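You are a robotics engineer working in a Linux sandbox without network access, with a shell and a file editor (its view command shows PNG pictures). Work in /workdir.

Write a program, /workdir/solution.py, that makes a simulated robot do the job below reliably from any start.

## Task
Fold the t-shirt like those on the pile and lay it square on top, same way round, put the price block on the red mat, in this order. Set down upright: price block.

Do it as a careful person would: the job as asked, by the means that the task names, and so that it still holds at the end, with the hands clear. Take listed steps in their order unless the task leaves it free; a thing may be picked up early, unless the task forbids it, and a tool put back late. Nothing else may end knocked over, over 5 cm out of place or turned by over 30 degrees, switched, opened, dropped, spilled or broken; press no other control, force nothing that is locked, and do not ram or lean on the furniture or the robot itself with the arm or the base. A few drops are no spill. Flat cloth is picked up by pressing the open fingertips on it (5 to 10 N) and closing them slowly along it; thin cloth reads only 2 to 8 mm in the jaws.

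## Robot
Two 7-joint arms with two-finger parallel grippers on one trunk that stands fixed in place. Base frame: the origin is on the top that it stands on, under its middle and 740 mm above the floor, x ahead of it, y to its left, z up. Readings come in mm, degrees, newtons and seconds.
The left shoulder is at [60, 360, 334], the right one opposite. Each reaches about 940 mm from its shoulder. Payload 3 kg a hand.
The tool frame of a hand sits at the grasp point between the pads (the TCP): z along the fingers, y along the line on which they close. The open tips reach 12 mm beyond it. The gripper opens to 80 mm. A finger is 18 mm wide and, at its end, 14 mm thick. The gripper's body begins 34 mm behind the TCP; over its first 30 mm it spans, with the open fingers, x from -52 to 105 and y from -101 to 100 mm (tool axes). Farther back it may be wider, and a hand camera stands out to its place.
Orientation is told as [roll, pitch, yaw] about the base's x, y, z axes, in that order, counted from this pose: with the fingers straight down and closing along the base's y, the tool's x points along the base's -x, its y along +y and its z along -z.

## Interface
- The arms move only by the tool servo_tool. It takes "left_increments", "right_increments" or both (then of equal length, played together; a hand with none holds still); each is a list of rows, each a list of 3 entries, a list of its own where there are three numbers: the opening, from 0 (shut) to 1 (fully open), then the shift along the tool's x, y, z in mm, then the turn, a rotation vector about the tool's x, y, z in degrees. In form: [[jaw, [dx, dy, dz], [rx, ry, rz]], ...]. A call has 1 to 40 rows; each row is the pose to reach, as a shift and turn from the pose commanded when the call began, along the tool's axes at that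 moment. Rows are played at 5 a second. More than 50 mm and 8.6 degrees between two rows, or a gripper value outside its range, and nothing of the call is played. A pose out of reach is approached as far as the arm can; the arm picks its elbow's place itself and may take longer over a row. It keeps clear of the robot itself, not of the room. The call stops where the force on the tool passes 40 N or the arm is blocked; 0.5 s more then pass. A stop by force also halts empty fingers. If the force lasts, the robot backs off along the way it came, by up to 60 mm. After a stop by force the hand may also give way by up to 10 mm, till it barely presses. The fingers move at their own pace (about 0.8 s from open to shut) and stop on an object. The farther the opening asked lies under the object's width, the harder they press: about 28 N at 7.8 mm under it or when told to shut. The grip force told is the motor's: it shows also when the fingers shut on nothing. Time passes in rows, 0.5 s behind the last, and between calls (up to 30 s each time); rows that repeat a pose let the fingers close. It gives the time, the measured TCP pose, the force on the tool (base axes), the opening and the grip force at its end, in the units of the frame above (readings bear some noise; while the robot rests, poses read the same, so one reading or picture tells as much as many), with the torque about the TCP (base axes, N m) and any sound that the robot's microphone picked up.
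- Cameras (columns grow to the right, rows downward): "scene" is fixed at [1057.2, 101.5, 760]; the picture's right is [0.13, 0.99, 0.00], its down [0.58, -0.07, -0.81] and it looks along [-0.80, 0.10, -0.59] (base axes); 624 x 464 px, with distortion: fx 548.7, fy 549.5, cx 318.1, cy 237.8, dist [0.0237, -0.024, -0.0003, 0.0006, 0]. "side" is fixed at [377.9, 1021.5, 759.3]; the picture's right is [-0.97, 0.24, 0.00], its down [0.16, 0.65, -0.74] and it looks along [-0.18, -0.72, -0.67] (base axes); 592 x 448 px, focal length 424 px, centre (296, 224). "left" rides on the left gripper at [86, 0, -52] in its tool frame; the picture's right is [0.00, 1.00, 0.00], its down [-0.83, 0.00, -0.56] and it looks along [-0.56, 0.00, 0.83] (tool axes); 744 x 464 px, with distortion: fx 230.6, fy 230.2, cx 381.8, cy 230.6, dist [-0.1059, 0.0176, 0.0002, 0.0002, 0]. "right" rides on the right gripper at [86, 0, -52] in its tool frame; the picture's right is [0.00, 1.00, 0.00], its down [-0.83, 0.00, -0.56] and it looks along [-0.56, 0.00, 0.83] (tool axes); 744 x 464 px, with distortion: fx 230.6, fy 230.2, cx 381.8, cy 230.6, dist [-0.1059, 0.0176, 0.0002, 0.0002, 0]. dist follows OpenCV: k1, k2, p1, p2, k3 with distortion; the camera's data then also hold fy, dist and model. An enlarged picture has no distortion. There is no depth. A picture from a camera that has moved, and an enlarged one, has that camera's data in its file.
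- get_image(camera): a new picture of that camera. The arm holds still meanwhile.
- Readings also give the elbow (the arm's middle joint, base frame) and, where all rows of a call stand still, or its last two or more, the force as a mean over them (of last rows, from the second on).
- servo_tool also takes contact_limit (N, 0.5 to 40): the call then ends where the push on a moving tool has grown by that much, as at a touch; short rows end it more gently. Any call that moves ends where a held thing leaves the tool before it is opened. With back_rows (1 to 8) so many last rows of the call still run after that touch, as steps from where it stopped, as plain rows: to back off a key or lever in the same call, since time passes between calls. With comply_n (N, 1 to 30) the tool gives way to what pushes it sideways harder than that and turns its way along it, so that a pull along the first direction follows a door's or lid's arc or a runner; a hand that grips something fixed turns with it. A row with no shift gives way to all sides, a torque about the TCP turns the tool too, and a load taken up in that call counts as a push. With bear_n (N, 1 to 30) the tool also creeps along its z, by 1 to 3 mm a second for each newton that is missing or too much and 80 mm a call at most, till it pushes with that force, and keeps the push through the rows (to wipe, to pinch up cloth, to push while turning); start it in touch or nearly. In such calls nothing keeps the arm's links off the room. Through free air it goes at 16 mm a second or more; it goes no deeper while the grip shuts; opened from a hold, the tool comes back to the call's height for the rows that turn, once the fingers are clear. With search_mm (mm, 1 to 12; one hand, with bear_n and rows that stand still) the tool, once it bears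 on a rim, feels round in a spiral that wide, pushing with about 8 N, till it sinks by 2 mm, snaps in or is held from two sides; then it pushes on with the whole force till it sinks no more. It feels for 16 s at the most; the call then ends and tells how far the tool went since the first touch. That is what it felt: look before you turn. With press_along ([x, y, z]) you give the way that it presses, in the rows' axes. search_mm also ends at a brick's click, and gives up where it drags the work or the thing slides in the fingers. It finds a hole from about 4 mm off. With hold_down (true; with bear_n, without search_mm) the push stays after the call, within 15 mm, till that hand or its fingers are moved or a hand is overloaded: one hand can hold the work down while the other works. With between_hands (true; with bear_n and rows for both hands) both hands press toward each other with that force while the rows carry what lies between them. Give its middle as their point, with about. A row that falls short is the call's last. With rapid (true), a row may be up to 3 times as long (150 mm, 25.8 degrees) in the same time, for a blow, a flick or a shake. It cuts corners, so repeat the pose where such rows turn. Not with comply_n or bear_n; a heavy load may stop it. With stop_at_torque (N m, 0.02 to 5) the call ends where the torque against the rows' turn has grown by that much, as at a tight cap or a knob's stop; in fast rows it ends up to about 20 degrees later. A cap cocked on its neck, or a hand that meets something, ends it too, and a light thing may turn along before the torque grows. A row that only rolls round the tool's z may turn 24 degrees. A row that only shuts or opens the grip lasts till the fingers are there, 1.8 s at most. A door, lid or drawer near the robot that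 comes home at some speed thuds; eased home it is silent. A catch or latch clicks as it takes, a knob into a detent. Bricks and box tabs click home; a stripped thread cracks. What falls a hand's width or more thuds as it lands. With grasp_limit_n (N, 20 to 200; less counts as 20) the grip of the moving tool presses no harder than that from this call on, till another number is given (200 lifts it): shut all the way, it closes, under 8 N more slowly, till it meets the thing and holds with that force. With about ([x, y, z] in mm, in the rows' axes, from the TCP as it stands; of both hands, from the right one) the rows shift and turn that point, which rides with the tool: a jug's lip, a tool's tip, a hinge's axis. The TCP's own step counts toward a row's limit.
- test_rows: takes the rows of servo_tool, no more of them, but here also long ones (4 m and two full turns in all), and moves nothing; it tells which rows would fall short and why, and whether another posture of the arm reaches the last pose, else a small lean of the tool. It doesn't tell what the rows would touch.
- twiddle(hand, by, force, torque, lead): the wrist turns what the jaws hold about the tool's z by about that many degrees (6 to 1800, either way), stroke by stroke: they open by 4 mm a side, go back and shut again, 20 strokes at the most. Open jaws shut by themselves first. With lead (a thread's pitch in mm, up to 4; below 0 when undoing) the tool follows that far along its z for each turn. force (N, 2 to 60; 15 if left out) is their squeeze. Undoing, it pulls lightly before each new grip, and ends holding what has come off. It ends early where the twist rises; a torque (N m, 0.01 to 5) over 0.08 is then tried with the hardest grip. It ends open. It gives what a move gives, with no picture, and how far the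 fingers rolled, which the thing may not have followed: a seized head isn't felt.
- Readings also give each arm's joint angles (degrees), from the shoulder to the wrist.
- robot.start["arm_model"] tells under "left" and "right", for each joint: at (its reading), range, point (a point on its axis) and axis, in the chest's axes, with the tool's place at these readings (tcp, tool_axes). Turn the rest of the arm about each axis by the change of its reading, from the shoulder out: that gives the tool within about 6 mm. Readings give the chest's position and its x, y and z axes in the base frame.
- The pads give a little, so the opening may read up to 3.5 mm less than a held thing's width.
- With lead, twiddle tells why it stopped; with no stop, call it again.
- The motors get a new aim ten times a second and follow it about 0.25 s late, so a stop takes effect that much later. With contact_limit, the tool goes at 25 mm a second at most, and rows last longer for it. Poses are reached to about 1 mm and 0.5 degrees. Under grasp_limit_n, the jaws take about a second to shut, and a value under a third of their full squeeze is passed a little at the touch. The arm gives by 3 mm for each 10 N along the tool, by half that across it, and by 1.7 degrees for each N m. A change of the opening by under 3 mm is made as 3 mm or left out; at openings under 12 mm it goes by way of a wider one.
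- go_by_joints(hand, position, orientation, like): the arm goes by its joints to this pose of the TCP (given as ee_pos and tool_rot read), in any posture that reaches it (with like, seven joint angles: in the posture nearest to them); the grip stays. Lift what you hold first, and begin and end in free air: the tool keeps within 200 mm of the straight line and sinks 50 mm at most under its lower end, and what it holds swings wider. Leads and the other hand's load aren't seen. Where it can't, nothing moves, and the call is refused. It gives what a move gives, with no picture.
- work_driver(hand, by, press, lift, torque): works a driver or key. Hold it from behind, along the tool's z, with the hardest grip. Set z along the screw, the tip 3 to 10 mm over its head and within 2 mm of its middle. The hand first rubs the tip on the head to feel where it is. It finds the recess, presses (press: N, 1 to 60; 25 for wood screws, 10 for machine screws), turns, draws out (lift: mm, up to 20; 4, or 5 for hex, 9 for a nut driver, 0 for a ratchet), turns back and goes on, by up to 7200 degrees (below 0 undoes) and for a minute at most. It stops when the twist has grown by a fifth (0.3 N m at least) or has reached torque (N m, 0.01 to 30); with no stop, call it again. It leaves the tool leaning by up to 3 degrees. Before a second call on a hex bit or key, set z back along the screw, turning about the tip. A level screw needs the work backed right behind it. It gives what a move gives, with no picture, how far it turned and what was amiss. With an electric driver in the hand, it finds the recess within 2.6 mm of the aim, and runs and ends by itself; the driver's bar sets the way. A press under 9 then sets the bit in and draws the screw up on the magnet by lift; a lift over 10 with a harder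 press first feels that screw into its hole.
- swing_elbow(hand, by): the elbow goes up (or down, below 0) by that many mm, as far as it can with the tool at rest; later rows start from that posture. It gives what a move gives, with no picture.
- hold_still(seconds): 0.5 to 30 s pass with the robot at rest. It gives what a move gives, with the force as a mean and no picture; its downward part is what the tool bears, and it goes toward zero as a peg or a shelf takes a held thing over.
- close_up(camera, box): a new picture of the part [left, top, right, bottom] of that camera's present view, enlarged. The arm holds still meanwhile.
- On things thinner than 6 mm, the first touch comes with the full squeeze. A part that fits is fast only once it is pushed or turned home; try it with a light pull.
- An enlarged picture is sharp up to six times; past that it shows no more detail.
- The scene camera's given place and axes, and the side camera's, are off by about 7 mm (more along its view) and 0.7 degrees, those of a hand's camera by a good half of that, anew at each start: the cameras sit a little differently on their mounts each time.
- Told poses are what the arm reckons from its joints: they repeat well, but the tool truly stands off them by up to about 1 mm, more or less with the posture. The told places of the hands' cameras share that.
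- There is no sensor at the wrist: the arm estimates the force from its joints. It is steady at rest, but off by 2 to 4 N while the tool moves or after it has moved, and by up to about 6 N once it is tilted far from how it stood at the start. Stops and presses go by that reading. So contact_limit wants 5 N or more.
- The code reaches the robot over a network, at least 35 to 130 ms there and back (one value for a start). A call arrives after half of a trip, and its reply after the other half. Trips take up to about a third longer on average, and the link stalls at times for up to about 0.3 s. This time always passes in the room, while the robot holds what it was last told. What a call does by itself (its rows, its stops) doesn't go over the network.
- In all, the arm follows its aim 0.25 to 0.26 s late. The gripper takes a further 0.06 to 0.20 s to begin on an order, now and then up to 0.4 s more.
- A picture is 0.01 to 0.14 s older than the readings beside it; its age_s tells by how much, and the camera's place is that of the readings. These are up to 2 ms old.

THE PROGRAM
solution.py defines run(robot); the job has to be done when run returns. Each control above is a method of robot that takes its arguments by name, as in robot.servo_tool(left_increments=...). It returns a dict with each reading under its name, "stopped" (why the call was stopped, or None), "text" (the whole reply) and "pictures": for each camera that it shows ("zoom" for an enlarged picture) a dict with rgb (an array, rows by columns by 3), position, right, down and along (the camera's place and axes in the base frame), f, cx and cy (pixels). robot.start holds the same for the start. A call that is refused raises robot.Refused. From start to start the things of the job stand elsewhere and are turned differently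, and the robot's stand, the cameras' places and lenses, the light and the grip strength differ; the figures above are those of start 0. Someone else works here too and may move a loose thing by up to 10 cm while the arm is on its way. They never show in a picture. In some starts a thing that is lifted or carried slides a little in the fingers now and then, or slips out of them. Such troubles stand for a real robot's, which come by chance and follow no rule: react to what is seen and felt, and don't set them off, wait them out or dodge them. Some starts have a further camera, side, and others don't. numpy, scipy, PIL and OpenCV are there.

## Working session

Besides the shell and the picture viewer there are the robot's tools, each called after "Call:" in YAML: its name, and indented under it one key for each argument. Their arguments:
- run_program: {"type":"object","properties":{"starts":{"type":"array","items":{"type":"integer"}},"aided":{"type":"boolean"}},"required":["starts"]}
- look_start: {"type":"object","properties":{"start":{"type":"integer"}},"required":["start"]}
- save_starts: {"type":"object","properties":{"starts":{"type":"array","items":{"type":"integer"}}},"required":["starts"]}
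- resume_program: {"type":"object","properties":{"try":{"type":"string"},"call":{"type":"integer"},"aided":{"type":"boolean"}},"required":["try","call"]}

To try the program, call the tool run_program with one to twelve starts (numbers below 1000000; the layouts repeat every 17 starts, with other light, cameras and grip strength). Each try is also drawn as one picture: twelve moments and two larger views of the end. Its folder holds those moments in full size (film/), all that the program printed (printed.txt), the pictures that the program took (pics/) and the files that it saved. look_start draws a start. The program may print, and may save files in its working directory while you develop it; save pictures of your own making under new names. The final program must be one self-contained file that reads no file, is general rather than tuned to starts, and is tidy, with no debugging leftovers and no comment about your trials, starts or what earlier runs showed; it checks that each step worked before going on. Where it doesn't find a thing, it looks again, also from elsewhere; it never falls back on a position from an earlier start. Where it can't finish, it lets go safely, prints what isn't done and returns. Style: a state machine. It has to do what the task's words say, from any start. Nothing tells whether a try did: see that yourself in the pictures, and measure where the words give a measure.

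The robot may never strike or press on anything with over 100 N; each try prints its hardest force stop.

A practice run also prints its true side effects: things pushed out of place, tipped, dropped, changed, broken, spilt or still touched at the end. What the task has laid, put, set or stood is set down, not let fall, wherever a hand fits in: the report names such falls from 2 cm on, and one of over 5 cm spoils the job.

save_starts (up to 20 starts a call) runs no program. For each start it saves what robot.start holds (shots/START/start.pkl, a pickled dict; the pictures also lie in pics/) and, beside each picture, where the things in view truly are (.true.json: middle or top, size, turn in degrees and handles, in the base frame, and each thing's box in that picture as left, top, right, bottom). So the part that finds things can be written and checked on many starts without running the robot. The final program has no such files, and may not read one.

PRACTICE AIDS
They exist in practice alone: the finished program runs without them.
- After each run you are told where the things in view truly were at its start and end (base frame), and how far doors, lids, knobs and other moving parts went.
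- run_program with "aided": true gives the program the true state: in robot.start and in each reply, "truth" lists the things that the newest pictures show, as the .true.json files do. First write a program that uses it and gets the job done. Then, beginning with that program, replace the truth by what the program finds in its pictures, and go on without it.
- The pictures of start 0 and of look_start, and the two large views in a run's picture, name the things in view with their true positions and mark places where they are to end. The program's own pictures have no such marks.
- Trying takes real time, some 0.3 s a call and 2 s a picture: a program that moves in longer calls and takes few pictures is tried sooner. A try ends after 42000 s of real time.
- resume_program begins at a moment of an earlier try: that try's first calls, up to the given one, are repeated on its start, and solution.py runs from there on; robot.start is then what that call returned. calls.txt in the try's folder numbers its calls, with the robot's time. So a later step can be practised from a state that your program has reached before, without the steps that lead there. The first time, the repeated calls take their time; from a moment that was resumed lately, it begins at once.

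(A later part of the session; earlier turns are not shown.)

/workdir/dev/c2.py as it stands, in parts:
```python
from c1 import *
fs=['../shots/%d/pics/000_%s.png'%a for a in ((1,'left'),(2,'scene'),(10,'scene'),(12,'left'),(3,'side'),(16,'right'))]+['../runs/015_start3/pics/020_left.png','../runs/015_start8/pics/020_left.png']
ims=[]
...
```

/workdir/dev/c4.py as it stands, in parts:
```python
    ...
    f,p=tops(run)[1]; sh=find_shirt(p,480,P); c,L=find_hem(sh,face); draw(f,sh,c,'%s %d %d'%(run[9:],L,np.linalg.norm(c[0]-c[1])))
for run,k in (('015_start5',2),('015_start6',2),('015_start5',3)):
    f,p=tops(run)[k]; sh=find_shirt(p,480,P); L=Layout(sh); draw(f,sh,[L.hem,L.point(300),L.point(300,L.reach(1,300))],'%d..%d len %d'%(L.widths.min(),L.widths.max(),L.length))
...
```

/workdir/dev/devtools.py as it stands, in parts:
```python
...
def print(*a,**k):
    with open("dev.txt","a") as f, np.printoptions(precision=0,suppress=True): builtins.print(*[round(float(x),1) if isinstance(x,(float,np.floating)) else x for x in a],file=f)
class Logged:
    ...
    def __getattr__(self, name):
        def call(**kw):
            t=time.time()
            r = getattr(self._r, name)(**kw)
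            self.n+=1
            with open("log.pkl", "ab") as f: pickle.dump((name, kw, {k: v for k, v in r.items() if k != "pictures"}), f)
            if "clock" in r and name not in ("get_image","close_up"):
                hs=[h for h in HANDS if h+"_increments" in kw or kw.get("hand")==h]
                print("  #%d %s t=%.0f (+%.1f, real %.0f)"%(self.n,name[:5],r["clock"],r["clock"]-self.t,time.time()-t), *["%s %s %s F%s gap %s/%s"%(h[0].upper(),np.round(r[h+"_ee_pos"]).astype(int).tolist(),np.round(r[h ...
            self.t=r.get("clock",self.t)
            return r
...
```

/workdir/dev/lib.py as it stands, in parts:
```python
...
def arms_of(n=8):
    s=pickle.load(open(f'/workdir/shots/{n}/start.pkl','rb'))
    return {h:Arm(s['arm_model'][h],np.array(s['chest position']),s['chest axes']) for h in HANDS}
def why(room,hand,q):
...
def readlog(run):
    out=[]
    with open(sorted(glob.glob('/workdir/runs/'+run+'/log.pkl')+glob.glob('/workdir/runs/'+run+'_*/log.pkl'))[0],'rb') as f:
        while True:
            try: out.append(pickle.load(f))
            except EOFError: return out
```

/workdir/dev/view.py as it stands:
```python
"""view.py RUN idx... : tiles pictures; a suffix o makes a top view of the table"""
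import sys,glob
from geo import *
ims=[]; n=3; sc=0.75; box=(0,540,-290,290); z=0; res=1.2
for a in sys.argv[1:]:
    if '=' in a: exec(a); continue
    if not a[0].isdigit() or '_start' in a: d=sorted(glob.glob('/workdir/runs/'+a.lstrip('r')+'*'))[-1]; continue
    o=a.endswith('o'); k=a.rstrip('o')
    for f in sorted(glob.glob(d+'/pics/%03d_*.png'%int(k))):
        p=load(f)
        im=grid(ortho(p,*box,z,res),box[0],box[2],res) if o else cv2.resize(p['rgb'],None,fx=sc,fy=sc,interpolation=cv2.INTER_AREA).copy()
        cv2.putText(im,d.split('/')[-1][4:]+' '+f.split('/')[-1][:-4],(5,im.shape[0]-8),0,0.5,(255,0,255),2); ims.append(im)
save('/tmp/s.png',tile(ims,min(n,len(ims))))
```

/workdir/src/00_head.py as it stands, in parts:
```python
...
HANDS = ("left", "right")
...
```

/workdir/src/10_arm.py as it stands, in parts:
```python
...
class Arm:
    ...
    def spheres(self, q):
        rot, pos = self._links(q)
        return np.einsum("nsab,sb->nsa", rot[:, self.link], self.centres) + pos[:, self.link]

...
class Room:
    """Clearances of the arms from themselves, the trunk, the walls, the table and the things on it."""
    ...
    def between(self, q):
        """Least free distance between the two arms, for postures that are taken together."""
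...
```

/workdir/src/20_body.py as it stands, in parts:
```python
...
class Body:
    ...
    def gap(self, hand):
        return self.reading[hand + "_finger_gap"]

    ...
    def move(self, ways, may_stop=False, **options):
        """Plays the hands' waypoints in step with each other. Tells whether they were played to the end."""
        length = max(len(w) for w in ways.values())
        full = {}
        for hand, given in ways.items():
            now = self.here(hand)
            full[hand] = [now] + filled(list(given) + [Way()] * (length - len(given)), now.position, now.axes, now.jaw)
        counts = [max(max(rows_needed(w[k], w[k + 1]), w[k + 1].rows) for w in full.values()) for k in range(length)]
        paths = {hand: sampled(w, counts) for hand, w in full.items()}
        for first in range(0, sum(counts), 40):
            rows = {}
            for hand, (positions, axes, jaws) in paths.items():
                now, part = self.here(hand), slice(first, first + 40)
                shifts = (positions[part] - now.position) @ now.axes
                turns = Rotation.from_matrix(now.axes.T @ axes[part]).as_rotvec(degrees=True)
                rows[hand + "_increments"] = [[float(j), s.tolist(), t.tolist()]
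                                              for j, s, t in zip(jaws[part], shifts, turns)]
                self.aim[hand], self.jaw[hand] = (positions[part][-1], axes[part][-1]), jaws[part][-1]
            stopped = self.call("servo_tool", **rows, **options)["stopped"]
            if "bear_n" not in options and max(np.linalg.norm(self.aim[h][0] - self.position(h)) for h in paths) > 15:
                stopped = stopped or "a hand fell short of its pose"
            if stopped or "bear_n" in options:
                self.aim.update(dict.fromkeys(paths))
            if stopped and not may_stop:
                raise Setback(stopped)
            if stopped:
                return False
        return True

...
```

View /workdir/runs/016_start0/film.png

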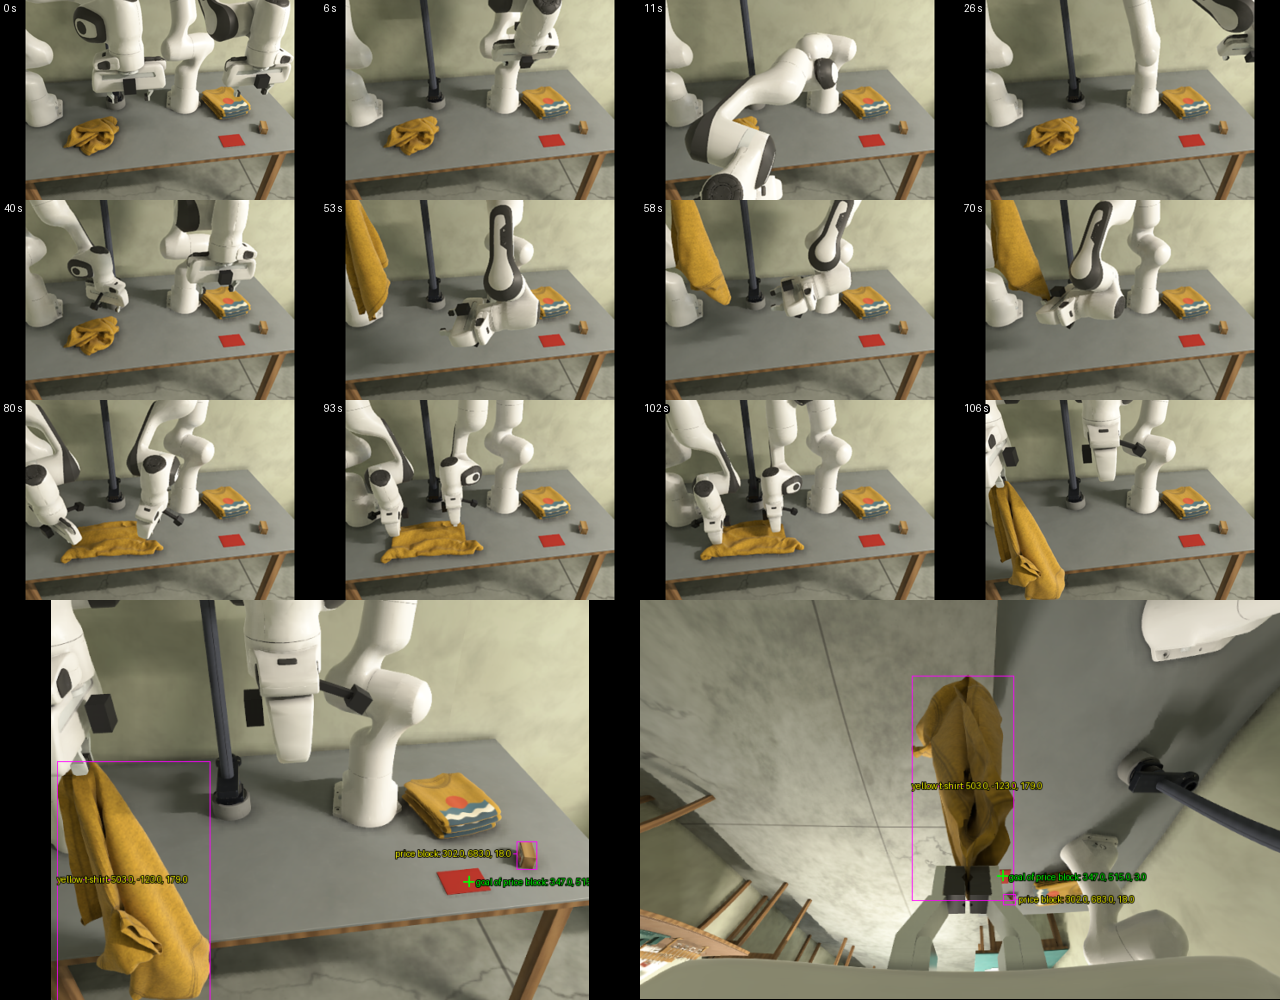

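```bash
cd /workdir/dev; python3 - <<'E'
from lib import *
L=readlog('016_start0')
for i in (44,57,58):
    n,kw,r=L[i]; print(i+1,n,{k:(v if 'incr' not in k else [x[0] for x in v]) for k,v in kw.items()}); print('   ',r['text'][:900].replace('\n',' | '))
for run in ('015_start0','015_start5','015_start6','015_start10','015_start1','015_start8','013_start11','011_start11'):
  L=readlog(run); t=0
  for i,(n,kw,r) in enumerate(L):
    if 'bear_n' in kw and any(x[0]==0 for k,v in kw.items() if 'incr' in k for x in v):
        nx=L[i+1][2]
        print(run,i+1,'dt %.1f'%(r['clock']-t),[(r[h+'_ee_pos'][2],r[h+'_finger_gap'],r[h+'_grip_force'],'->',nx[h+'_finger_gap'],nx[h+'_grip_force']) for h in HANDS if h+'_increments' in kw])
    t=r.get('clock',t)
E
grep -h -A1 "go_by.*\[.*, 100\]" /workdir/runs/016_start*/dev.txt | cut -c1-150 | head -30
```

```text
45 servo_tool {'left_increments': [0.4, 0.0]}
    clock: 70.3 | left_ee_pos: [350.0, -65.4, 280.0] | left_tool_rot: [1.7, -80.1, -121.7] | left_contact_force: [-0.9, -0.7, 2.0] | left_mean force: [-0.83, -0.67, 2.04] | left_ft_torque: [0.15, -0.4, -0.01] | left_finger_gap: 4.4 | left_grip_force: 6.6 | left_joint angles: [68.5, 6.9, -34.7, 137.1, 89.5, 82.9, -142.6] | left_elbow: [141.9, 279.1, 639.8] | right_ee_pos: [352.2, -140.1, 689.4] | right_tool_rot: [-0.3, 0.0, -45.1] | right_contact_force: [0.5, 0.9, 0.2] | right_mean force: [0.52, 0.9, 0.35] | right_ft_torque: [-0.14, 0.0, -0.05] | right_finger_gap: 5.9 | right_grip_force: 17.7 | right_joint angles: [18.9, -21.2, 11.8, 85.3, 4.7, 115.7, 77.0] | right_elbow: [18.1, -357.0, 658.1] | left joints allow a turn about the tool's z of: [60.0, -260.0] | chest position: [0.0, -0.0, 334.0] | chest axes: [[1.0, 0.0, 0.0], [0.0, 1.0, 0.0], [0.0, 0.0, 1.0]]
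58 servo_tool {'left_increments': [0.2, 0.0], 'right_increments': [0.2, 0.0], 'bear_n': 7.0}
    clock: 102.4 | left_ee_pos: [196.7, 92.4, 18.7] | left_tool_rot: [0.3, -0.3, -88.7] | left_contact_force: [0.6, -0.8, 6.6] | left_mean force: [0.6, -0.9, 6.54] | left_ft_torque: [-0.02, -0.29, -0.18] | left_finger_gap: 1.9 | left_grip_force: 0.8 | left_joint angles: [64.1, 15.9, -2.0, 169.6, -3.5, -5.9, -23.0] | left_elbow: [135.0, 211.9, 615.0] | right_ee_pos: [200.4, -155.0, 19.6] | right_tool_rot: [14.9, -0.2, 91.2] | right_contact_force: [0.8, -0.7, 7.7] | right_mean force: [0.68, -0.54, 7.3] | right_ft_torque: [0.18, -0.05, -0.05] | right_finger_gap: 2.2 | right_grip_force: 28.0 | right_joint angles: [39.4, 12.3, 19.7, 169.2, 50.6, 11.1, -82.9] | right_elbow: [153.0, -248.1, 626.1] | left joints allow a turn about the tool's z of: [240.0, -200.0] | right joints allow a turn about the tool's z of: [210.0, -180.0] | chest position: [0.0, -0.0, 334.0] | chest axes: [[1.0, 0.0, 0.0001], [0.0, 1.0, 0.0], [-0.0001, 0.0, 1.0]]
59 servo_tool {'left_increments': [0.0, 0.0, 0.0, 0.0, 0.0, 0.0, 0.0, 0.0, 0.0, 0.0, 0.0, 0.0, 0.0, 0.0, 0.0, 0.0], 'right_increments': [0.0, 0.0, 0.0, 0.0, 0.0, 0.0, 0.0, 0.0, 0.0, 0.0, 0.0, 0.0, 0.0, 0.0, 0.0, 0.0]}
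    clock: 106.3 | left_ee_pos: [494.3, 131.7, 446.5] | left_tool_rot: [-0.3, 0.3, -90.1] | left_contact_force: [-1.4, 0.3, -0.5] | left_ft_torque: [-0.07, -0.13, 0.02] | left_finger_gap: 0.0 | left_grip_force: 22.1 | left_joint angles: [38.7, -12.9, -9.8, 115.7, -2.3, 77.3, -60.4] | left_elbow: [76.1, 364.9, 660.0] | right_ee_pos: [493.0, -133.2, 449.0] | right_tool_rot: [0.2, 0.2, 90.0] | right_contact_force: [-1.4, -0.3, 0.4] | right_ft_torque: [-0.11, -0.13, -0.03] | right_finger_gap: 2.2 | right_grip_force: 28.3 | right_joint angles: [24.8, -13.0, 2.6, 115.7, 0.5, 77.6, -62.8] | right_elbow: [67.0, -353.0, 660.0] | left joints allow a turn about the tool's z of: [150.0, -180.0] | right joints allow a turn about the tool's z of: [180.0, -150.0] | chest position: [0.1, -0.0, 334.0] | chest axes: [[1.0, 0.0, 0.0], [0.0, 1.0, 0.0], [0.0, 0.0, 1.0]]
015_start0 34 dt 1.3 [(9.2, 0.0, 21.6, '->', 0.0, 22.4), (12.0, 0.0, 21.8, '->', 0.0, 22.1)]
015_start0 47 dt 1.4 [(12.4, 0.0, 21.6, '->', 35.9, 0.1), (12.4, 0.0, 22.0, '->', 35.9, 0.1)]
015_start0 56 dt 1.3 [(58.5, 0.0, 22.0, '->', 0.0, 22.2), (300.7, 0.0, 21.9, '->', 0.0, 22.0)]
015_start5 34 dt 2.0 [(15.5, 2.4, 45.0, '->', 2.4, 44.7), (16.8, 2.1, 45.1, '->', 2.1, 45.3)]
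015_start5 47 dt 2.0 [(16.5, 2.4, 44.9, '->', 36.3, 0.1), (14.4, 3.3, 45.2, '->', 36.3, 0.1)]
015_start5 55 dt 2.0 [(15.4, 1.8, 45.4, '->', 36.0, 0.2), (15.3, 2.4, 44.8, '->', 36.6, 0.1)]
015_start6 34 dt 1.7 [(15.2, 2.3, 34.2, '->', 2.3, 34.3), (15.6, 2.3, 33.9, '->', 2.3, 34.1)]
015_start6 47 dt 1.8 [(18.8, 3.0, 34.5, '->', 2.7, 34.2), (17.0, 1.5, 34.2, '->', 1.5, 33.8)]
015_start10 34 dt 1.0 [(16.0, 12.3, 0.4, '->', 0.0, 18.3), (15.7, 12.2, 0.6, '->', 4.2, 23.2)]
015_start10 48 dt 5.4 [(-17.3, 0.0, 18.0, '->', 36.0, 0.0), (17.4, 2.4, 23.6, '->', 35.5, 0.0)]
015_start1 34 dt 1.4 [(9.4, 0.0, 26.4, '->', 0.0, 26.7), (10.5, 0.0, 24.8, '->', 0.0, 24.6)]
015_start1 47 dt 1.4 [(7.1, 0.0, 27.4, '->', 36.1, 0.0), (14.0, 0.0, 27.3, '->', 36.1, 0.0)]
015_start1 53 dt 1.2 [(102.9, 0.0, 27.3, '->', 0.0, 27.2), (66.3, 0.0, 27.1, '->', 0.0, 27.7)]
015_start8 34 dt 1.4 [(10.7, 0.0, 24.4, '->', 0.0, 24.1), (12.6, 0.0, 25.0, '->', 0.0, 24.7)]
015_start8 47 dt 1.6 [(15.8, 0.0, 25.6, '->', 0.0, 25.8), (10.1, 0.0, 25.2, '->', 0.0, 25.9)]
015_start8 55 dt 1.2 [(62.3, 0.0, 25.3, '->', 0.0, 25.8), (285.2, 0.0, 26.3, '->', 0.0, 26.0)]
  #28 go_by t=40 (+3.9, real 2) R [151, -22, 100] [0, 0, 150] F[0, -1, 2] gap 79.9/0.2 
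  #29 servo t=42 (+1.4, real 8) R [151, -21, 16] [0, 0, 150] F[0, 0, 6] gap 40.0/0.0 
--
  #26 go_by t=41 (+3.0, real 2) R [164, 106, 100] [0, 0, 139] F[1, -1, 0] gap 80.2/0.1 
  #27 servo t=43 (+1.3, real 7) R [165, 108, 16] [0, 0, 139] F[-1, -1, 4] gap 39.9/0.0 
--
  #28 go_by t=44 (+4.0, real 2) R [148, -4, 100] [0, 0, 156] F[2, 0, -1] gap 80.0/0.1 
  #29 servo t=46 (+1.5, real 8) R [148, -3, 16] [0, 0, 156] F[0, -1, 6] gap 39.8/0.1 
--
  #26 go_by t=39 (+4.0, real 2) R [122, -10, 100] [0, 0, 150] F[1, 0, 1] gap 80.2/0.1 
  #27 servo t=40 (+1.4, real 7) R [123, -9, 16] [0, 0, 150] F[1, -3, 5] gap 39.9/0.1 
--
  #26 go_by t=41 (+4.3, real 3) R [98, 41, 100] [0, 0, -27] F[1, 1, 0] gap 80.0/0.1 
  #27 servo t=42 (+1.1, real 4) R [99, 41, 44] [0, 0, -27] F[1, 0, 1] gap 40.0/0.2 
--
  #26 go_by t=43 (+3.9, real 2) R [152, 10, 100] [0, 0, 154] F[0, 0, -2] gap 80.1/0.1 
  #27 servo t=44 (+1.4, real 7) R [152, 11, 16] [0, 0, 154] F[-1, 2, 3] gap 39.9/0.0 
--
  #28 go_by t=39 (+3.0, real 2) R [155, 117, 100] [0, 0, 123] F[1, 1, -1] gap 80.2/0.0 
  #29 servo t=40 (+1.4, real 7) R [156, 117, 16] [0, 0, 123] F[0, 2, 6] gap 39.9/0.1 
--
  #26 go_by t=39 (+3.7, real 2) R [174, 15, 100] [0, 0, 144] F[-1, 1, 0] gap 80.0/0.0 
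  #27 servo t=41 (+1.4, real 7) R [174, 17, 16] [0, 0, 144] F[0, 1, 5] gap 40.0/0.1 Traceback (most recent call last):
  File "<stdin>", line 10, in <module>
KeyError: 'left_finger_gap'
```

```bash
cd /workdir/dev; python3 - <<'E'
from lib import *
import glob
for d in sorted(glob.glob('/workdir/runs/01[1356]_*')):
  run=d.split('/')[-1]
  try: L=readlog(run)
  except Exception as e: continue
  t=0; prev={}
  for i,(n,kw,r) in enumerate(L):
    if n=='servo_tool':
      for h in HANDS:
        rows=kw.get(h+'_increments')
        if rows and rows[-1][0]==0 and prev.get(h,80)>12 and len(rows)<6:
          nx=[x[2] for x in L[i+1:] if x[0]=='servo_tool'][:1]
          if r[h+'_finger_gap']>0.1 or 1: print(run,i+1,h[0],'bear' if 'bear_n' in kw else '    ',[x[0] for x in rows],'dt %.1f'%(r['clock']-t),'z %.0f'%r[h+'_ee_pos'][2],r[h+'_finger_gap'],r[h+'_grip_force'],'->',*[(x[h+'_finger_gap'],x[h+'_grip_force']) for x in nx])
    for h in HANDS: prev[h]=r.get(h+'_finger_gap',prev.get(h,80))
    t=r.get('clock',t)
E
```

```text
011_start0 10 r      [0.0, 0.0, 0.0] dt 2.2 z 16 7.0 20.3 -> (7.0, 20.0)
011_start0 22 l      [0.0, 0.0, 0.0] dt 2.1 z 278 3.7 27.9 -> (3.7, 28.1)
011_start0 35 l bear [0.2, 0.0, 0.0] dt 2.6 z 15 2.6 28.0 -> (2.6, 28.4)
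011_start0 35 r bear [0.2, 0.0, 0.0] dt 2.6 z 15 1.9 28.2 -> (1.9, 28.1)
011_start0 49 l bear [0.2, 0.0, 0.0] dt 2.0 z 14 0.0 21.7 -> (0.0, 21.7)
011_start0 49 r bear [0.2, 0.0, 0.0] dt 2.0 z 14 2.6 27.9 -> (2.6, 28.3)
011_start0 60 l bear [0.2, 0.0, 0.0] dt 2.0 z 15 3.3 27.7 -> (3.3, 28.0)
011_start0 60 r bear [0.2, 0.0, 0.0] dt 2.0 z 12 0.0 21.7 -> (0.0, 21.4)
011_start1 10 r      [0.0, 0.0, 0.0] dt 2.0 z 15 6.8 23.9 -> (6.8, 23.5)
011_start1 22 l      [0.0, 0.0, 0.0] dt 1.8 z 271 3.4 35.0 -> (3.4, 34.6)
011_start1 35 l bear [0.2, 0.0, 0.0] dt 2.6 z 16 2.7 35.2 -> (2.7, 34.1)
011_start1 35 r bear [0.2, 0.0, 0.0] dt 2.6 z 15 2.3 35.0 -> (1.9, 35.1)
011_start1 49 l bear [0.2, 0.0, 0.0] dt 1.0 z 12 16.0 0.0 -> (0.0, 25.9)
011_start1 49 r bear [0.2, 0.0, 0.0] dt 1.0 z 14 16.3 0.2 -> (2.7, 32.2)
011_start1 60 l bear [0.2, 0.0, 0.0] dt 1.6 z 15 3.0 34.4 -> (3.0, 34.7)
011_start1 60 r bear [0.2, 0.0, 0.0] dt 1.6 z 12 1.9 0.1 -> (0.0, 27.6)
011_start10 10 r      [0.0, 0.0, 0.0] dt 2.0 z 17 7.8 11.7 -> (7.5, 10.7)
011_start10 22 l      [0.0, 0.0, 0.0] dt 2.3 z 259 3.2 23.3 -> (3.2, 23.0)
011_start10 35 l bear [0.2, 0.0, 0.0] dt 6.6 z 16 2.9 22.6 -> (2.9, 22.7)
011_start10 35 r bear [0.2, 0.0, 0.0] dt 6.6 z 16 7.4 3.5 -> (2.9, 21.8)
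011_start10 49 l bear [0.2, 0.0, 0.0] dt 1.5 z 12 0.0 0.0 -> (0.0, 0.1)
011_start10 49 r bear [0.2, 0.0, 0.0] dt 1.5 z 15 2.6 23.1 -> (2.6, 23.3)
011_start10 60 l bear [0.2, 0.0, 0.0] dt 1.8 z 14 2.4 23.1 -> (2.4, 23.4)
011_start10 60 r bear [0.2, 0.0, 0.0] dt 1.8 z 12 0.0 18.5 -> (0.0, 18.3)
011_start11 10 r      [0.0, 0.0, 0.0] dt 2.1 z 16 7.0 21.4 -> (7.0, 21.7)
011_start11 22 l      [0.0, 0.0, 0.0] dt 3.0 z 271 3.5 32.4 -> (3.5, 32.5)
011_start11 35 l bear [0.2, 0.0, 0.0] dt 6.6 z 15 7.4 3.7 -> (5.1, 32.0)
011_start11 35 r bear [0.2, 0.0, 0.0] dt 6.6 z 15 3.5 31.6 -> (3.5, 32.3)
011_start11 49 l bear [0.2, 0.0, 0.0] dt 6.4 z 14 0.0 17.2 -> (0.0, 17.8)
011_start11 49 r bear [0.2, 0.0, 0.0] dt 6.4 z 15 5.4 5.6 -> (5.1, 5.0)
011_start11 61 l bear [0.2, 0.0, 0.0] dt 1.8 z 15 3.2 32.1 -> (3.2, 32.1)
011_start11 61 r bear [0.2, 0.0, 0.0] dt 1.8 z 14 0.0 23.8 -> (0.0, 23.4)
011_start2 10 r      [0.0, 0.0, 0.0] dt 2.1 z 16 7.4 17.8 -> (7.4, 17.5)
011_start2 22 l      [0.0, 0.0, 0.0] dt 2.0 z 275 2.3 24.4 -> (2.3, 23.9)
011_start2 35 l bear [0.2, 0.0, 0.0] dt 6.5 z 15 6.4 3.0 -> (4.4, 23.7)
011_start2 35 r bear [0.2, 0.0, 0.0] dt 6.5 z 15 6.4 4.3 -> (2.3, 24.0)
011_start2 49 l bear [0.2, 0.0, 0.0] dt 2.2 z 14 1.6 22.1 -> (1.6, 21.5)
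011_start2 49 r bear [0.2, 0.0, 0.0] dt 2.2 z 14 3.0 24.1 -> (3.0, 24.2)
011_start2 61 l bear [0.2, 0.0, 0.0] dt 6.4 z 14 6.0 3.9 -> (3.5, 24.0)
011_start2 61 r bear [0.2, 0.0, 0.0] dt 6.4 z 14 1.8 19.6 -> (1.8, 18.9)
011_start5 10 r      [0.0, 0.0, 0.0] dt 6.0 z 16 7.2 23.7 -> (6.9, 22.8)
011_start5 22 l      [0.0, 0.0, 0.0] dt 2.4 z 277 3.0 45.5 -> (3.0, 44.9)
011_start5 35 l bear [0.2, 0.0, 0.0] dt 6.5 z 17 6.0 5.6 -> (3.9, 45.3)
011_start5 35 r bear [0.2, 0.0, 0.0] dt 6.5 z 15 3.0 45.2 -> (3.0, 45.3)
011_start5 49 l bear [0.2, 0.0, 0.0] dt 2.2 z 13 0.0 33.5 -> (0.0, 33.0)
011_start5 49 r bear [0.2, 0.0, 0.0] dt 2.2 z 16 1.8 45.5 -> (1.8, 45.2)
011_start5 60 l bear [0.2, 0.0, 0.0] dt 2.8 z 15 2.1 45.2 -> (2.1, 45.1)
011_start5 60 r bear [0.2, 0.0, 0.0] dt 2.8 z 12 0.0 34.7 -> (0.0, 34.9)
013_start11 5 l bear [0.22, 0.0] dt 2.0 z 18 3.2 29.9 -> (3.2, 29.9)
013_start11 5 r bear [0.22, 0.0] dt 2.0 z 19 1.9 32.7 -> (1.9, 31.9)
015_start0 10 r      [0.0, 0.0] dt 1.4 z 16 6.7 28.6 -> (6.7, 28.2)
015_start0 22 l      [0.0, 0.0, 0.0] dt 1.8 z 275 3.7 27.9 -> (3.7, 28.2)
015_start0 34 l bear [0.2, 0.0] dt 1.3 z 9 0.0 21.6 -> (0.0, 22.4)
015_start0 34 r bear [0.2, 0.0] dt 1.3 z 12 0.0 21.8 -> (0.0, 22.1)
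015_start0 47 l bear [0.2, 0.0] dt 1.4 z 12 0.0 21.6 -> (35.9, 0.1)
015_start0 47 r bear [0.2, 0.0] dt 1.4 z 12 0.0 22.0 -> (35.9, 0.1)
015_start0 56 l bear [0.2, 0.0] dt 1.3 z 58 0.0 22.0 -> (0.0, 22.2)
015_start0 56 r bear [0.2, 0.0] dt 1.3 z 301 0.0 21.9 -> (0.0, 22.0)
015_start0 67 l      [0.0, 0.0] dt 1.7 z 32 0.0 21.6 -> (0.0, 21.4)
015_start0 67 r      [0.0, 0.0] dt 1.7 z 99 0.0 21.6 -> (0.0, 21.8)
015_start0 83 l      [0.0, 0.0] dt 1.2 z 10 50.0 1.6 -> (39.6, 2.2)
015_start1 10 r      [0.0, 0.0] dt 1.9 z 16 6.8 23.1 -> (6.8, 22.8)
015_start1 22 l      [0.0, 0.0, 0.0] dt 1.8 z 273 2.3 35.6 -> (2.3, 34.6)
015_start1 34 l bear [0.2, 0.0] dt 1.4 z 9 0.0 26.4 -> (0.0, 26.7)
015_start1 34 r bear [0.2, 0.0] dt 1.4 z 10 0.0 24.8 -> (0.0, 24.6)
015_start1 47 l bear [0.2, 0.0] dt 1.4 z 7 0.0 27.4 -> (36.1, 0.0)
015_start1 47 r bear [0.2, 0.0] dt 1.4 z 14 0.0 27.3 -> (36.1, 0.0)
015_start1 53 l bear [0.2, 0.0] dt 1.2 z 103 0.0 27.3 -> (0.0, 27.2)
015_start1 53 r bear [0.2, 0.0] dt 1.2 z 66 0.0 27.1 -> (0.0, 27.7)
015_start1 66 l      [0.0, 0.0] dt 2.0 z 33 0.0 23.7 -> (0.0, 24.1)
015_start1 66 r      [0.0, 0.0] dt 2.0 z 80 0.0 25.5 -> (0.0, 26.0)
015_start1 81 l      [0.0, 0.0] dt 1.1 z 9 60.0 2.1 -> (36.5, 1.4)
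015_start10 10 r      [0.0, 0.0] dt 5.8 z 17 8.2 12.4 -> (7.7, 11.0)
015_start10 22 l      [0.0, 0.0, 0.0] dt 2.6 z 256 3.8 22.6 -> (3.8, 23.0)
015_start10 34 l bear [0.2, 0.0] dt 1.0 z 16 12.3 0.4 -> (0.0, 18.3)
015_start10 34 r bear [0.2, 0.0] dt 1.0 z 16 12.2 0.6 -> (4.2, 23.2)
015_start10 48 l bear [0.2, 0.0] dt 5.4 z -17 0.0 18.0 -> (36.0, 0.0)
015_start10 48 r bear [0.2, 0.0] dt 5.4 z 17 2.4 23.6 -> (35.5, 0.0)
015_start13 10 r      [0.0, 0.0] dt 1.8 z 17 6.8 26.5 -> (6.5, 25.2)
015_start13 22 l      [0.0, 0.0, 0.0] dt 1.9 z 264 0.0 30.8 -> (0.0, 30.7)
015_start13 34 l bear [0.2, 0.0] dt 2.1 z 348 0.0 29.2 -> (0.0, 29.1)
015_start13 34 r bear [0.2, 0.0] dt 2.1 z 46 1.9 41.8 -> (1.9, 42.9)
015_start13 49 l bear [0.2, 0.0] dt 1.7 z 10 0.0 32.7 -> (0.0, 32.5)
015_start13 49 r bear [0.2, 0.0] dt 1.7 z 15 2.3 41.8 -> (2.3, 42.2)
015_start13 56 l bear [0.2, 0.0] dt 6.1 z 15 0.0 32.5 -> (36.1, 0.1)
015_start13 56 r bear [0.2, 0.0] dt 6.1 z 23 4.9 9.5 -> (36.1, 0.0)
015_start13 68 l      [0.0, 0.0] dt 2.0 z 64 0.0 31.4 -> (0.0, 31.5)
015_start13 68 r      [0.0, 0.0] dt 2.0 z 32 0.0 32.1 -> (0.0, 31.9)
015_start3 10 r      [0.0, 0.0] dt 1.9 z 16 7.8 15.3 -> (7.6, 14.8)
015_start3 22 l      [0.0, 0.0, 0.0] dt 1.9 z 264 0.0 19.3 -> (0.0, 19.2)
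015_start3 35 l bear [0.2, 0.0] dt 1.5 z 98 0.0 19.2 -> (0.0, 19.2)
015_start3 35 r bear [0.2, 0.0] dt 1.5 z 84 0.0 19.5 -> (0.0, 19.9)
015_start3 48 l bear [0.2, 0.0] dt 1.6 z 10 0.0 19.1 -> (36.0, 0.0)
015_start3 48 r bear [0.2, 0.0] dt 1.6 z 14 0.0 18.7 -> (36.0, 0.0)
015_start3 55 l bear [0.2, 0.0] dt 1.1 z 12 0.0 19.0 -> (36.0, 0.1)
015_start3 55 r bear [0.2, 0.0] dt 1.1 z 13 0.0 19.8 -> (36.0, 0.0)
015_start3 67 l      [0.0, 0.0] dt 2.0 z 64 0.0 18.7 -> (0.0, 18.9)
015_start3 67 r      [0.0, 0.0] dt 2.0 z 32 0.0 19.2 -> (0.0, 20.1)
015_start3 82 l      [0.0, 0.0] dt 1.1 z 20 51.1 1.3 -> (50.0, 0.0)
015_start5 10 r      [0.0, 0.0] dt 6.0 z 16 7.2 24.6 -> (7.2, 24.2)
015_start5 22 l      [0.0, 0.0, 0.0] dt 2.1 z 280 2.4 45.4 -> (2.4, 44.9)
015_start5 34 l bear [0.2, 0.0] dt 2.0 z 16 2.4 45.0 -> (2.4, 44.7)
015_start5 34 r bear [0.2, 0.0] dt 2.0 z 17 2.1 45.1 -> (2.1, 45.3)
015_start5 47 l bear [0.2, 0.0] dt 2.0 z 16 2.4 44.9 -> (36.3, 0.1)
015_start5 47 r bear [0.2, 0.0] dt 2.0 z 14 3.3 45.2 -> (36.3, 0.1)
015_start5 55 l bear [0.2, 0.0] dt 2.0 z 15 1.8 45.4 -> (36.0, 0.2)
015_start5 55 r bear [0.2, 0.0] dt 2.0 z 15 2.4 44.8 -> (36.6, 0.1)
015_start5 66 l      [0.0, 0.0] dt 1.5 z 4 12.9 44.5 -> (12.9, 44.8)
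015_start5 66 r      [0.0, 0.0] dt 1.5 z 0 52.8 0.1 -> (1.8, 45.1)
015_start5 81 l      [0.0, 0.0] dt 1.6 z 8 37.8 0.0 -> (30.3, 0.0)
015_start6 10 r      [0.0, 0.0] dt 1.9 z 16 7.2 23.9 -> (7.2, 23.1)
015_start6 22 l      [0.0, 0.0, 0.0] dt 2.8 z 273 3.4 34.5 -> (3.4, 34.0)
015_start6 34 l bear [0.2, 0.0] dt 1.7 z 15 2.3 34.2 -> (2.3, 34.3)
015_start6 34 r bear [0.2, 0.0] dt 1.7 z 16 2.3 33.9 -> (2.3, 34.1)
015_start6 47 l bear [0.2, 0.0] dt 1.8 z 19 3.0 34.5 -> (2.7, 34.2)
015_start6 47 r bear [0.2, 0.0] dt 1.8 z 17 1.5 34.2 -> (1.5, 33.8)
015_start8 10 r      [0.0, 0.0] dt 1.8 z 16 7.0 23.6 -> (7.0, 23.4)
015_start8 22 l      [0.0, 0.0, 0.0] dt 1.9 z 276 2.6 33.0 -> (2.6, 32.8)
015_start8 34 l bear [0.2, 0.0] dt 1.4 z 11 0.0 24.4 -> (0.0, 24.1)
015_start8 34 r bear [0.2, 0.0] dt 1.4 z 13 0.0 25.0 -> (0.0, 24.7)
015_start8 47 l bear [0.2, 0.0] dt 1.6 z 16 0.0 25.6 -> (0.0, 25.8)
015_start8 47 r bear [0.2, 0.0] dt 1.6 z 10 0.0 25.2 -> (0.0, 25.9)
015_start8 55 l bear [0.2, 0.0] dt 1.2 z 62 0.0 25.3 -> (0.0, 25.8)
015_start8 55 r bear [0.2, 0.0] dt 1.2 z 285 0.0 26.3 -> (0.0, 26.0)
016_start0 30 r      [0.25, 0.0] dt 2.0 z 17 5.9 18.4 -> (5.9, 18.3)
016_start0 45 l      [0.4, 0.0] dt 6.2 z 280 4.4 6.6 -> (4.4, 7.0)
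016_start0 58 l bear [0.2, 0.0] dt 6.6 z 19 1.9 0.8 -> (0.0, 22.1)
016_start0 58 r bear [0.2, 0.0] dt 6.6 z 20 2.2 28.0 -> (2.2, 28.3)
016_start1 28 r      [0.25, 0.0] dt 6.2 z 16 5.3 34.9 -> (5.3, 35.1)
016_start1 43 l      [0.4, 0.0] dt 6.3 z 285 4.2 9.3 -> (4.2, 10.0)
016_start10 30 r      [0.25, 0.0] dt 2.1 z 16 7.7 15.0 -> (7.7, 14.3)
016_start10 45 l      [0.4, 0.0] dt 6.3 z 267 3.8 6.3 -> (3.8, 6.3)
016_start13 28 r      [0.25, 0.0] dt 2.1 z 16 6.5 31.2 -> (6.5, 31.5)
016_start13 43 l      [0.4, 0.0] dt 3.0 z 275 3.8 41.8 -> (3.8, 41.6)
016_start5 28 r      [0.25, 0.0] dt 6.9 z 15 5.4 44.7 -> (5.1, 45.1)
016_start5 43 l      [0.4, 0.0] dt 1.8 z 263 2.4 44.8 -> (2.4, 44.9)
016_start6 30 r      [0.25, 0.0] dt 1.9 z 17 4.6 34.0 -> (4.6, 34.4)
016_start6 45 l      [0.4, 0.0] dt 6.2 z 280 3.0 3.9 -> (3.0, 3.6)
016_start8 28 r      [0.25, 0.0] dt 1.8 z 17 6.7 21.8 -> (6.7, 21.6)
016_start8 43 l      [0.4, 0.0] dt 6.4 z 285 3.5 5.7 -> (3.5, 5.8)
```

```bash
cd /workdir/dev; ls ../runs/016_start0/pics | grep png | tr '\n' ' '; python3 view.py r016_start0 53o 'box=(100,500,-260,260)' res=0.6 n=1
```

```text
000_left.png 000_right.png 000_scene.png 000_side.png 001_scene.png 002_side.png 005_right.png 009_left.png 012_left.png 020_left.png 022_left.png 024_left.png 027_left.png 029_left.png 032_right.png 040_left.png 043_left.png 045_left.png 048_left.png 050_left.png 052_left.png 058_scene.png 059_side.png 066_left.png 075_scene.png 076_side.png Traceback (most recent call last):
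  File "/workdir/dev/view.py", line 13, in <module>
    save('/tmp/s.png',tile(ims,min(n,len(ims))))
                      ~~~~^^^^^^^^^^^^^^^^^^^^^
  File "/workdir/dev/geo.py", line 32, in tile
    h=max(i.shape[0] for i in ims); w=max(i.shape[1] for i in ims)
ValueError: max() iterable argument is empty
```

View /tmp/s.png

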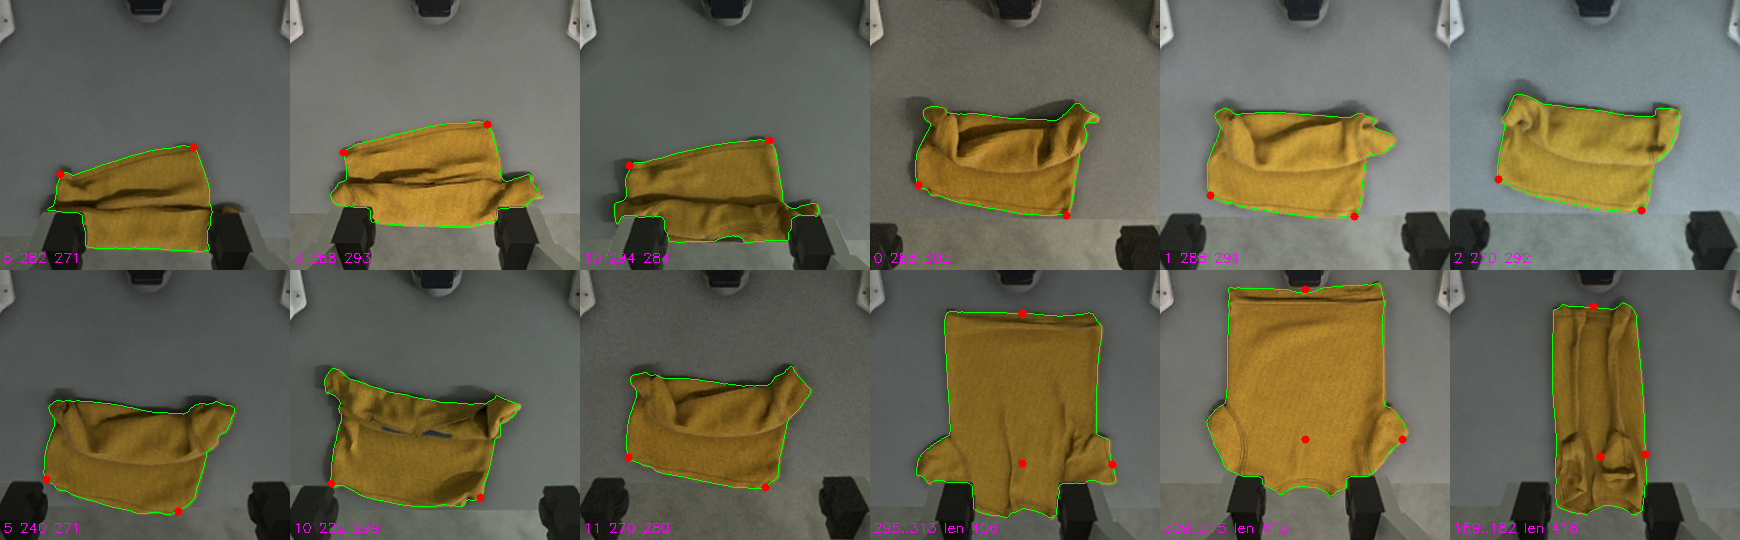

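```bash
cd /workdir/dev; python3 view.py r016_start0 66o 'box=(100,500,-260,260)' res=0.6 n=1
```

```text
(no output)
```

View /tmp/s.png

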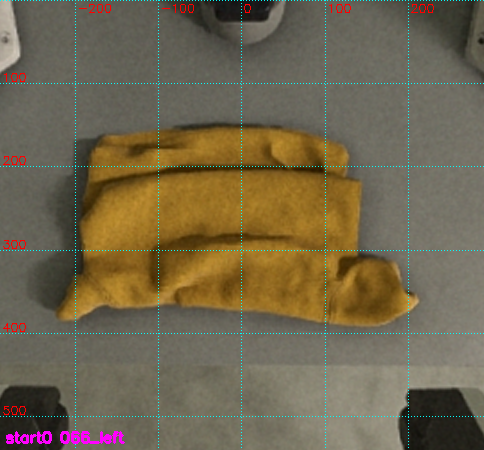

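```bash
cd /workdir/dev; python3 - <<'E'
from lib import *
import glob
for s in (0,1,6,5,8,10,13):
    arms=arms_of(s); room=Room(arms)
    L=readlog('016_start%d'%s)
    out=[]
    for i,(n,kw,r) in enumerate(L):
        if 'left_joint angles' in r and n!='get_image':
            q={h:np.array([r[h+'_joint angles']]) for h in HANDS}; b=room.between(q)[0]
            if b<60: out.append((i+1,n[:3],int(b)))
    print(s,out)
arms=arms_of(3); room=Room(arms); r=readlog('016_start3')[26][2]; q=np.array([r['right_joint angles']]); print(q,why(room,'right',q)); print(r['text'][-500:])
arm=arms['right']; c=arm.spheres(q)[0]; d=np.linalg.norm(c[:,None]-room.TRUNK[:,:3],axis=2)-arm.radii[:,None]-room.TRUNK[:,3]
for k in np.argsort(d.min(1))[:5]: print(k,arm.link[k],c[k].round(),d[k].min().round(),d[k].argmin())
r=readlog('016_start1')[47][2]; print(r['text'][-600:])
arms=arms_of(1); q={h:np.array([r[h+'_joint angles']]) for h in HANDS}; a,b=[arms[h].spheres(q[h])[0] for h in HANDS]
d=np.linalg.norm(a[:,None]-b,axis=2)-arms['left'].radii[:,None]-arms['right'].radii
for k in np.argsort(d.ravel())[:4]: i,j=np.unravel_index(k,d.shape); print(i,j,a[i].round(),b[j].round(),d[i,j].round())
E
```

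```text
0 [(3, 'go_', 45), (50, 'go_', 19)]
1 [(48, 'ser', 25)]
6 [(50, 'ser', 28)]
5 [(48, 'ser', 25)]
8 [(48, 'ser', 29)]
10 [(50, 'ser', 29)]
13 [(48, 'ser', 27)]
[[ 76.7  16.2   5.8 153.8  -9.4  10.2 118.8]] {'trunk': -10, 'back': 182, 'side': 332, 'table': 227, 'joint': 0, 'own': 164}
.0, -0.2, 1.0]
right_ft_torque: [-0.16, 0.03, 0.12]
right_finger_gap: 40.0
right_grip_force: 0.2
right_joint angles: [76.7, 16.2, 5.8, 153.8, -9.4, 10.2, 118.8]
right_elbow: [90.0, -195.9, 614.9]
right hand out of reach, approached as far as the arm can: row 2 (row 2: the arm would meet the robot's body; short by 15.0 mm and 0.0 degrees)
right joints allow a turn about the tool's z of: [0.0, -20.0]
chest position: [0.1, -0.0, 334.0]
chest axes: [[1.0, 0.0, 0.0], [0.0, 1.0, 0.0], [0.0, 0.0, 1.0]]
21 7 [ 62. -28. 110.] -10.0 1
22 7 [ 80.   5. 110.] -3.0 1
23 7 [ 98.  41. 110.] 23.0 1
27 7 [ 54.  64. 106.] 25.0 1
28 7 [20. 81. 98.] 31.0 1
655.8]
left hand out of reach, approached as far as the arm can: row 12 (row 12: the arm would meet the other arm; short by 5.0 mm and 2.0 degrees)
right_ee_pos: [386.0, -165.0, 169.8]
right_tool_rot: [-8.1, 9.2, -42.1]
right_contact_force: [0.3, -1.2, -0.9]
right_ft_torque: [0.15, 0.06, -0.13]
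right_finger_gap: 47.9
right_grip_force: 0.0
right_joint angles: [-0.6, -7.7, 30.1, 151.7, 13.6, 46.5, 60.1]
right_elbow: [89.1, -319.1, 657.0]
left joints allow a turn about the tool's z of: [160.0, 0.0]
chest position: [-0.1, -0.1, 334.2]
chest axes: [[1.0, 0.0, 0.0], [0.0, 1.0, 0.0], [0.0, 0.0, 1.0]]
21 17 [354. -42. 417.] [ 335. -154.  393.] 26.0
22 17 [368.  -7. 412.] [ 335. -154.  393.] 62.0
21 18 [354. -42. 417.] [ 438. -166.  410.] 66.0
21 16 [354. -42. 417.] [ 290. -171.  462.] 69.0
```

```bash
cd /workdir/dev; python3 - <<'E'
from lib import *
import glob
for d in sorted(glob.glob('/workdir/runs/0[01]*')):
    run=d.split('/')[-1]
    try: L=readlog(run)
    except Exception: continue
    s=int(run.split('start')[1]); arms=arms_of(s); room=Room(arms); out=[]
    for i,(n,kw,r) in enumerate(L):
        if 'left_joint angles' in r and n not in('get_image','close_up'):
            q={h:np.array([r[h+'_joint angles']]) for h in HANDS}; a,b=[arms[h].spheres(q[h])[0] for h in HANDS]
            D=np.linalg.norm(a[:,None]-b,axis=2)-arms['left'].radii[:,None]-arms['right'].radii; k=np.unravel_index(D.argmin(),D.shape)
            t=r['text']; m='other arm' in t; tr="robot's body" in t; own='meet itself' in t or 'own' in t.split('chest')[0] and 0
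            if D.min()<40 or m: out.append((i+1,int(D.min()),int(k[0]),int(k[1]),'MEET' if m else ''))
            if tr or 'would meet' in t and not m: out.append((i+1,t[t.find('would meet'):][:40],{h:why(room,h,q[h]) for h in HANDS if h+' hand out' in t}))
    if out: print(run,out)
E
```

```text
006_start0 [(58, 34, 21, 25, '')]
009_start8 [(16, 34, 18, 16, '')]
010_start8 [(3, 23, 20, 20, ''), (4, 22, 20, 20, ''), (7, 21, 20, 20, ''), (8, 23, 20, 20, ''), (10, 24, 20, 20, '')]
011_start10 [(50, 36, 15, 15, '')]
011_start11 [(47, 37, 0, 21, ''), (48, 36, 0, 21, ''), (49, 35, 0, 21, ''), (50, 35, 15, 15, ''), (53, 26, 14, 18, ''), (55, 29, 5, 21, ''), (65, 35, 18, 17, '')]
011_start2 [(53, 26, 14, 18, ''), (55, 37, 5, 21, ''), (65, 33, 18, 17, '')]
011_start5 [(64, 39, 18, 17, '')]
012_start11 [(2, 16, 21, 25, ''), (3, 16, 21, 25, ''), (4, 14, 21, 25, ''), (5, 11, 21, 25, 'MEET'), (8, 29, 21, 25, ''), (10, 30, 21, 25, ''), (13, 33, 21, 25, '')]
015_start0 [(52, 43, 18, 26, 'MEET'), (53, 43, 18, 26, 'MEET'), (54, 45, 18, 26, 'MEET'), (57, 23, 18, 26, 'MEET'), (71, 25, 20, 20, ''), (74, 27, 20, 20, '')]
015_start1 [(31, 25, 20, 20, ''), (32, 27, 20, 20, ''), (33, 28, 20, 20, ''), (34, 28, 20, 20, ''), (35, 30, 20, 20, ''), (49, 25, 28, 28, 'MEET'), (50, -17, 22, 28, 'MEET'), (51, -17, 22, 28, 'MEET'), (52, -17, 22, 28, ''), (53, -18, 22, 28, ''), (54, -17, 22, 28, 'MEET'), (57, 15, 21, 11, ''), (70, 7, 17, 17, '')]
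015_start10 [(40, 24, 21, 16, ''), (49, 0, 14, 15, ''), (49, "would meet the robot's body; short by 5.", {'right': {'trunk': 215, 'back': 172, 'side': 237, 'table': 375, 'joint': 0, 'own': 21}}), (50, 0, 14, 15, ''), (50, "would meet the robot's body; short by 10", {'right': {'trunk': 214, 'back': 173, 'side': 238, 'table': 375, 'joint': 0, 'own': 22}}), (52, 0, 21, 20, 'MEET')]
015_start13 [(31, 25, 21, 16, 'MEET'), (32, 25, 21, 16, 'MEET'), (33, 22, 21, 16, ''), (34, 27, 21, 16, 'MEET'), (35, 3, 21, 20, 'MEET'), (41, 25, 21, 16, ''), (46, 23, 15, 20, ''), (47, 22, 15, 20, ''), (48, 25, 15, 20, ''), (49, 25, 15, 20, ''), (50, 23, 15, 20, 'MEET'), (54, 36, 28, 0, ''), (55, 37, 28, 0, ''), (56, 37, 28, 0, ''), (59, -11, 20, 25, '')]
015_start3 [(32, -3, 21, 20, 'MEET'), (33, 0, 21, 20, ''), (34, -2, 21, 20, ''), (35, -1, 21, 20, ''), (36, -9, 21, 20, ''), (39, -15, 20, 20, 'MEET'), (40, -24, 21, 20, 'MEET'), (45, 28, 15, 20, ''), (46, 9, 15, 15, ''), (47, 8, 14, 15, ''), (48, 10, 14, 15, ''), (49, 36, 15, 15, 'MEET'), (52, 34, 20, 3, ''), (53, 28, 15, 3, ''), (54, 28, 15, 3, ''), (55, 27, 15, 3, ''), (74, "would meet the robot's body; short by 4.", {'right': {'trunk': 20, 'back': 25, 'side': 323, 'table': 509, 'joint': 0, 'own': -11}})]
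015_start5 [(39, 25, 21, 16, ''), (45, 39, 28, 28, ''), (46, 38, 28, 28, ''), (47, 39, 28, 28, '')]
015_start6 [(43, 34, 0, 21, ''), (44, 17, 17, 18, ''), (45, 9, 17, 18, ''), (46, 9, 17, 18, ''), (47, 10, 17, 18, ''), (48, 0, 14, 18, 'MEET')]
015_start8 [(31, 37, 15, 19, ''), (40, 26, 21, 16, ''), (48, 35, 15, 19, 'MEET'), (52, 17, 15, 25, 'MEET'), (53, 16, 15, 25, 'MEET'), (54, 12, 15, 25, ''), (55, 11, 15, 25, ''), (56, 13, 15, 25, 'MEET')]
016_start0 [(50, 19, 21, 17, '')]
016_start1 [(48, 25, 21, 17, 'MEET')]
016_start10 [(50, 29, 21, 17, 'MEET')]
016_start13 [(48, 27, 21, 17, 'MEET')]
016_start3 [(27, "would meet the robot's body; short by 15", {'right': {'trunk': -10, 'back': 182, 'side': 332, 'table': 227, 'joint': 0, 'own': 164}})]
016_start5 [(48, 25, 21, 17, 'MEET')]
016_start6 [(50, 28, 21, 17, 'MEET')]
016_start8 [(48, 29, 21, 17, 'MEET')]
```

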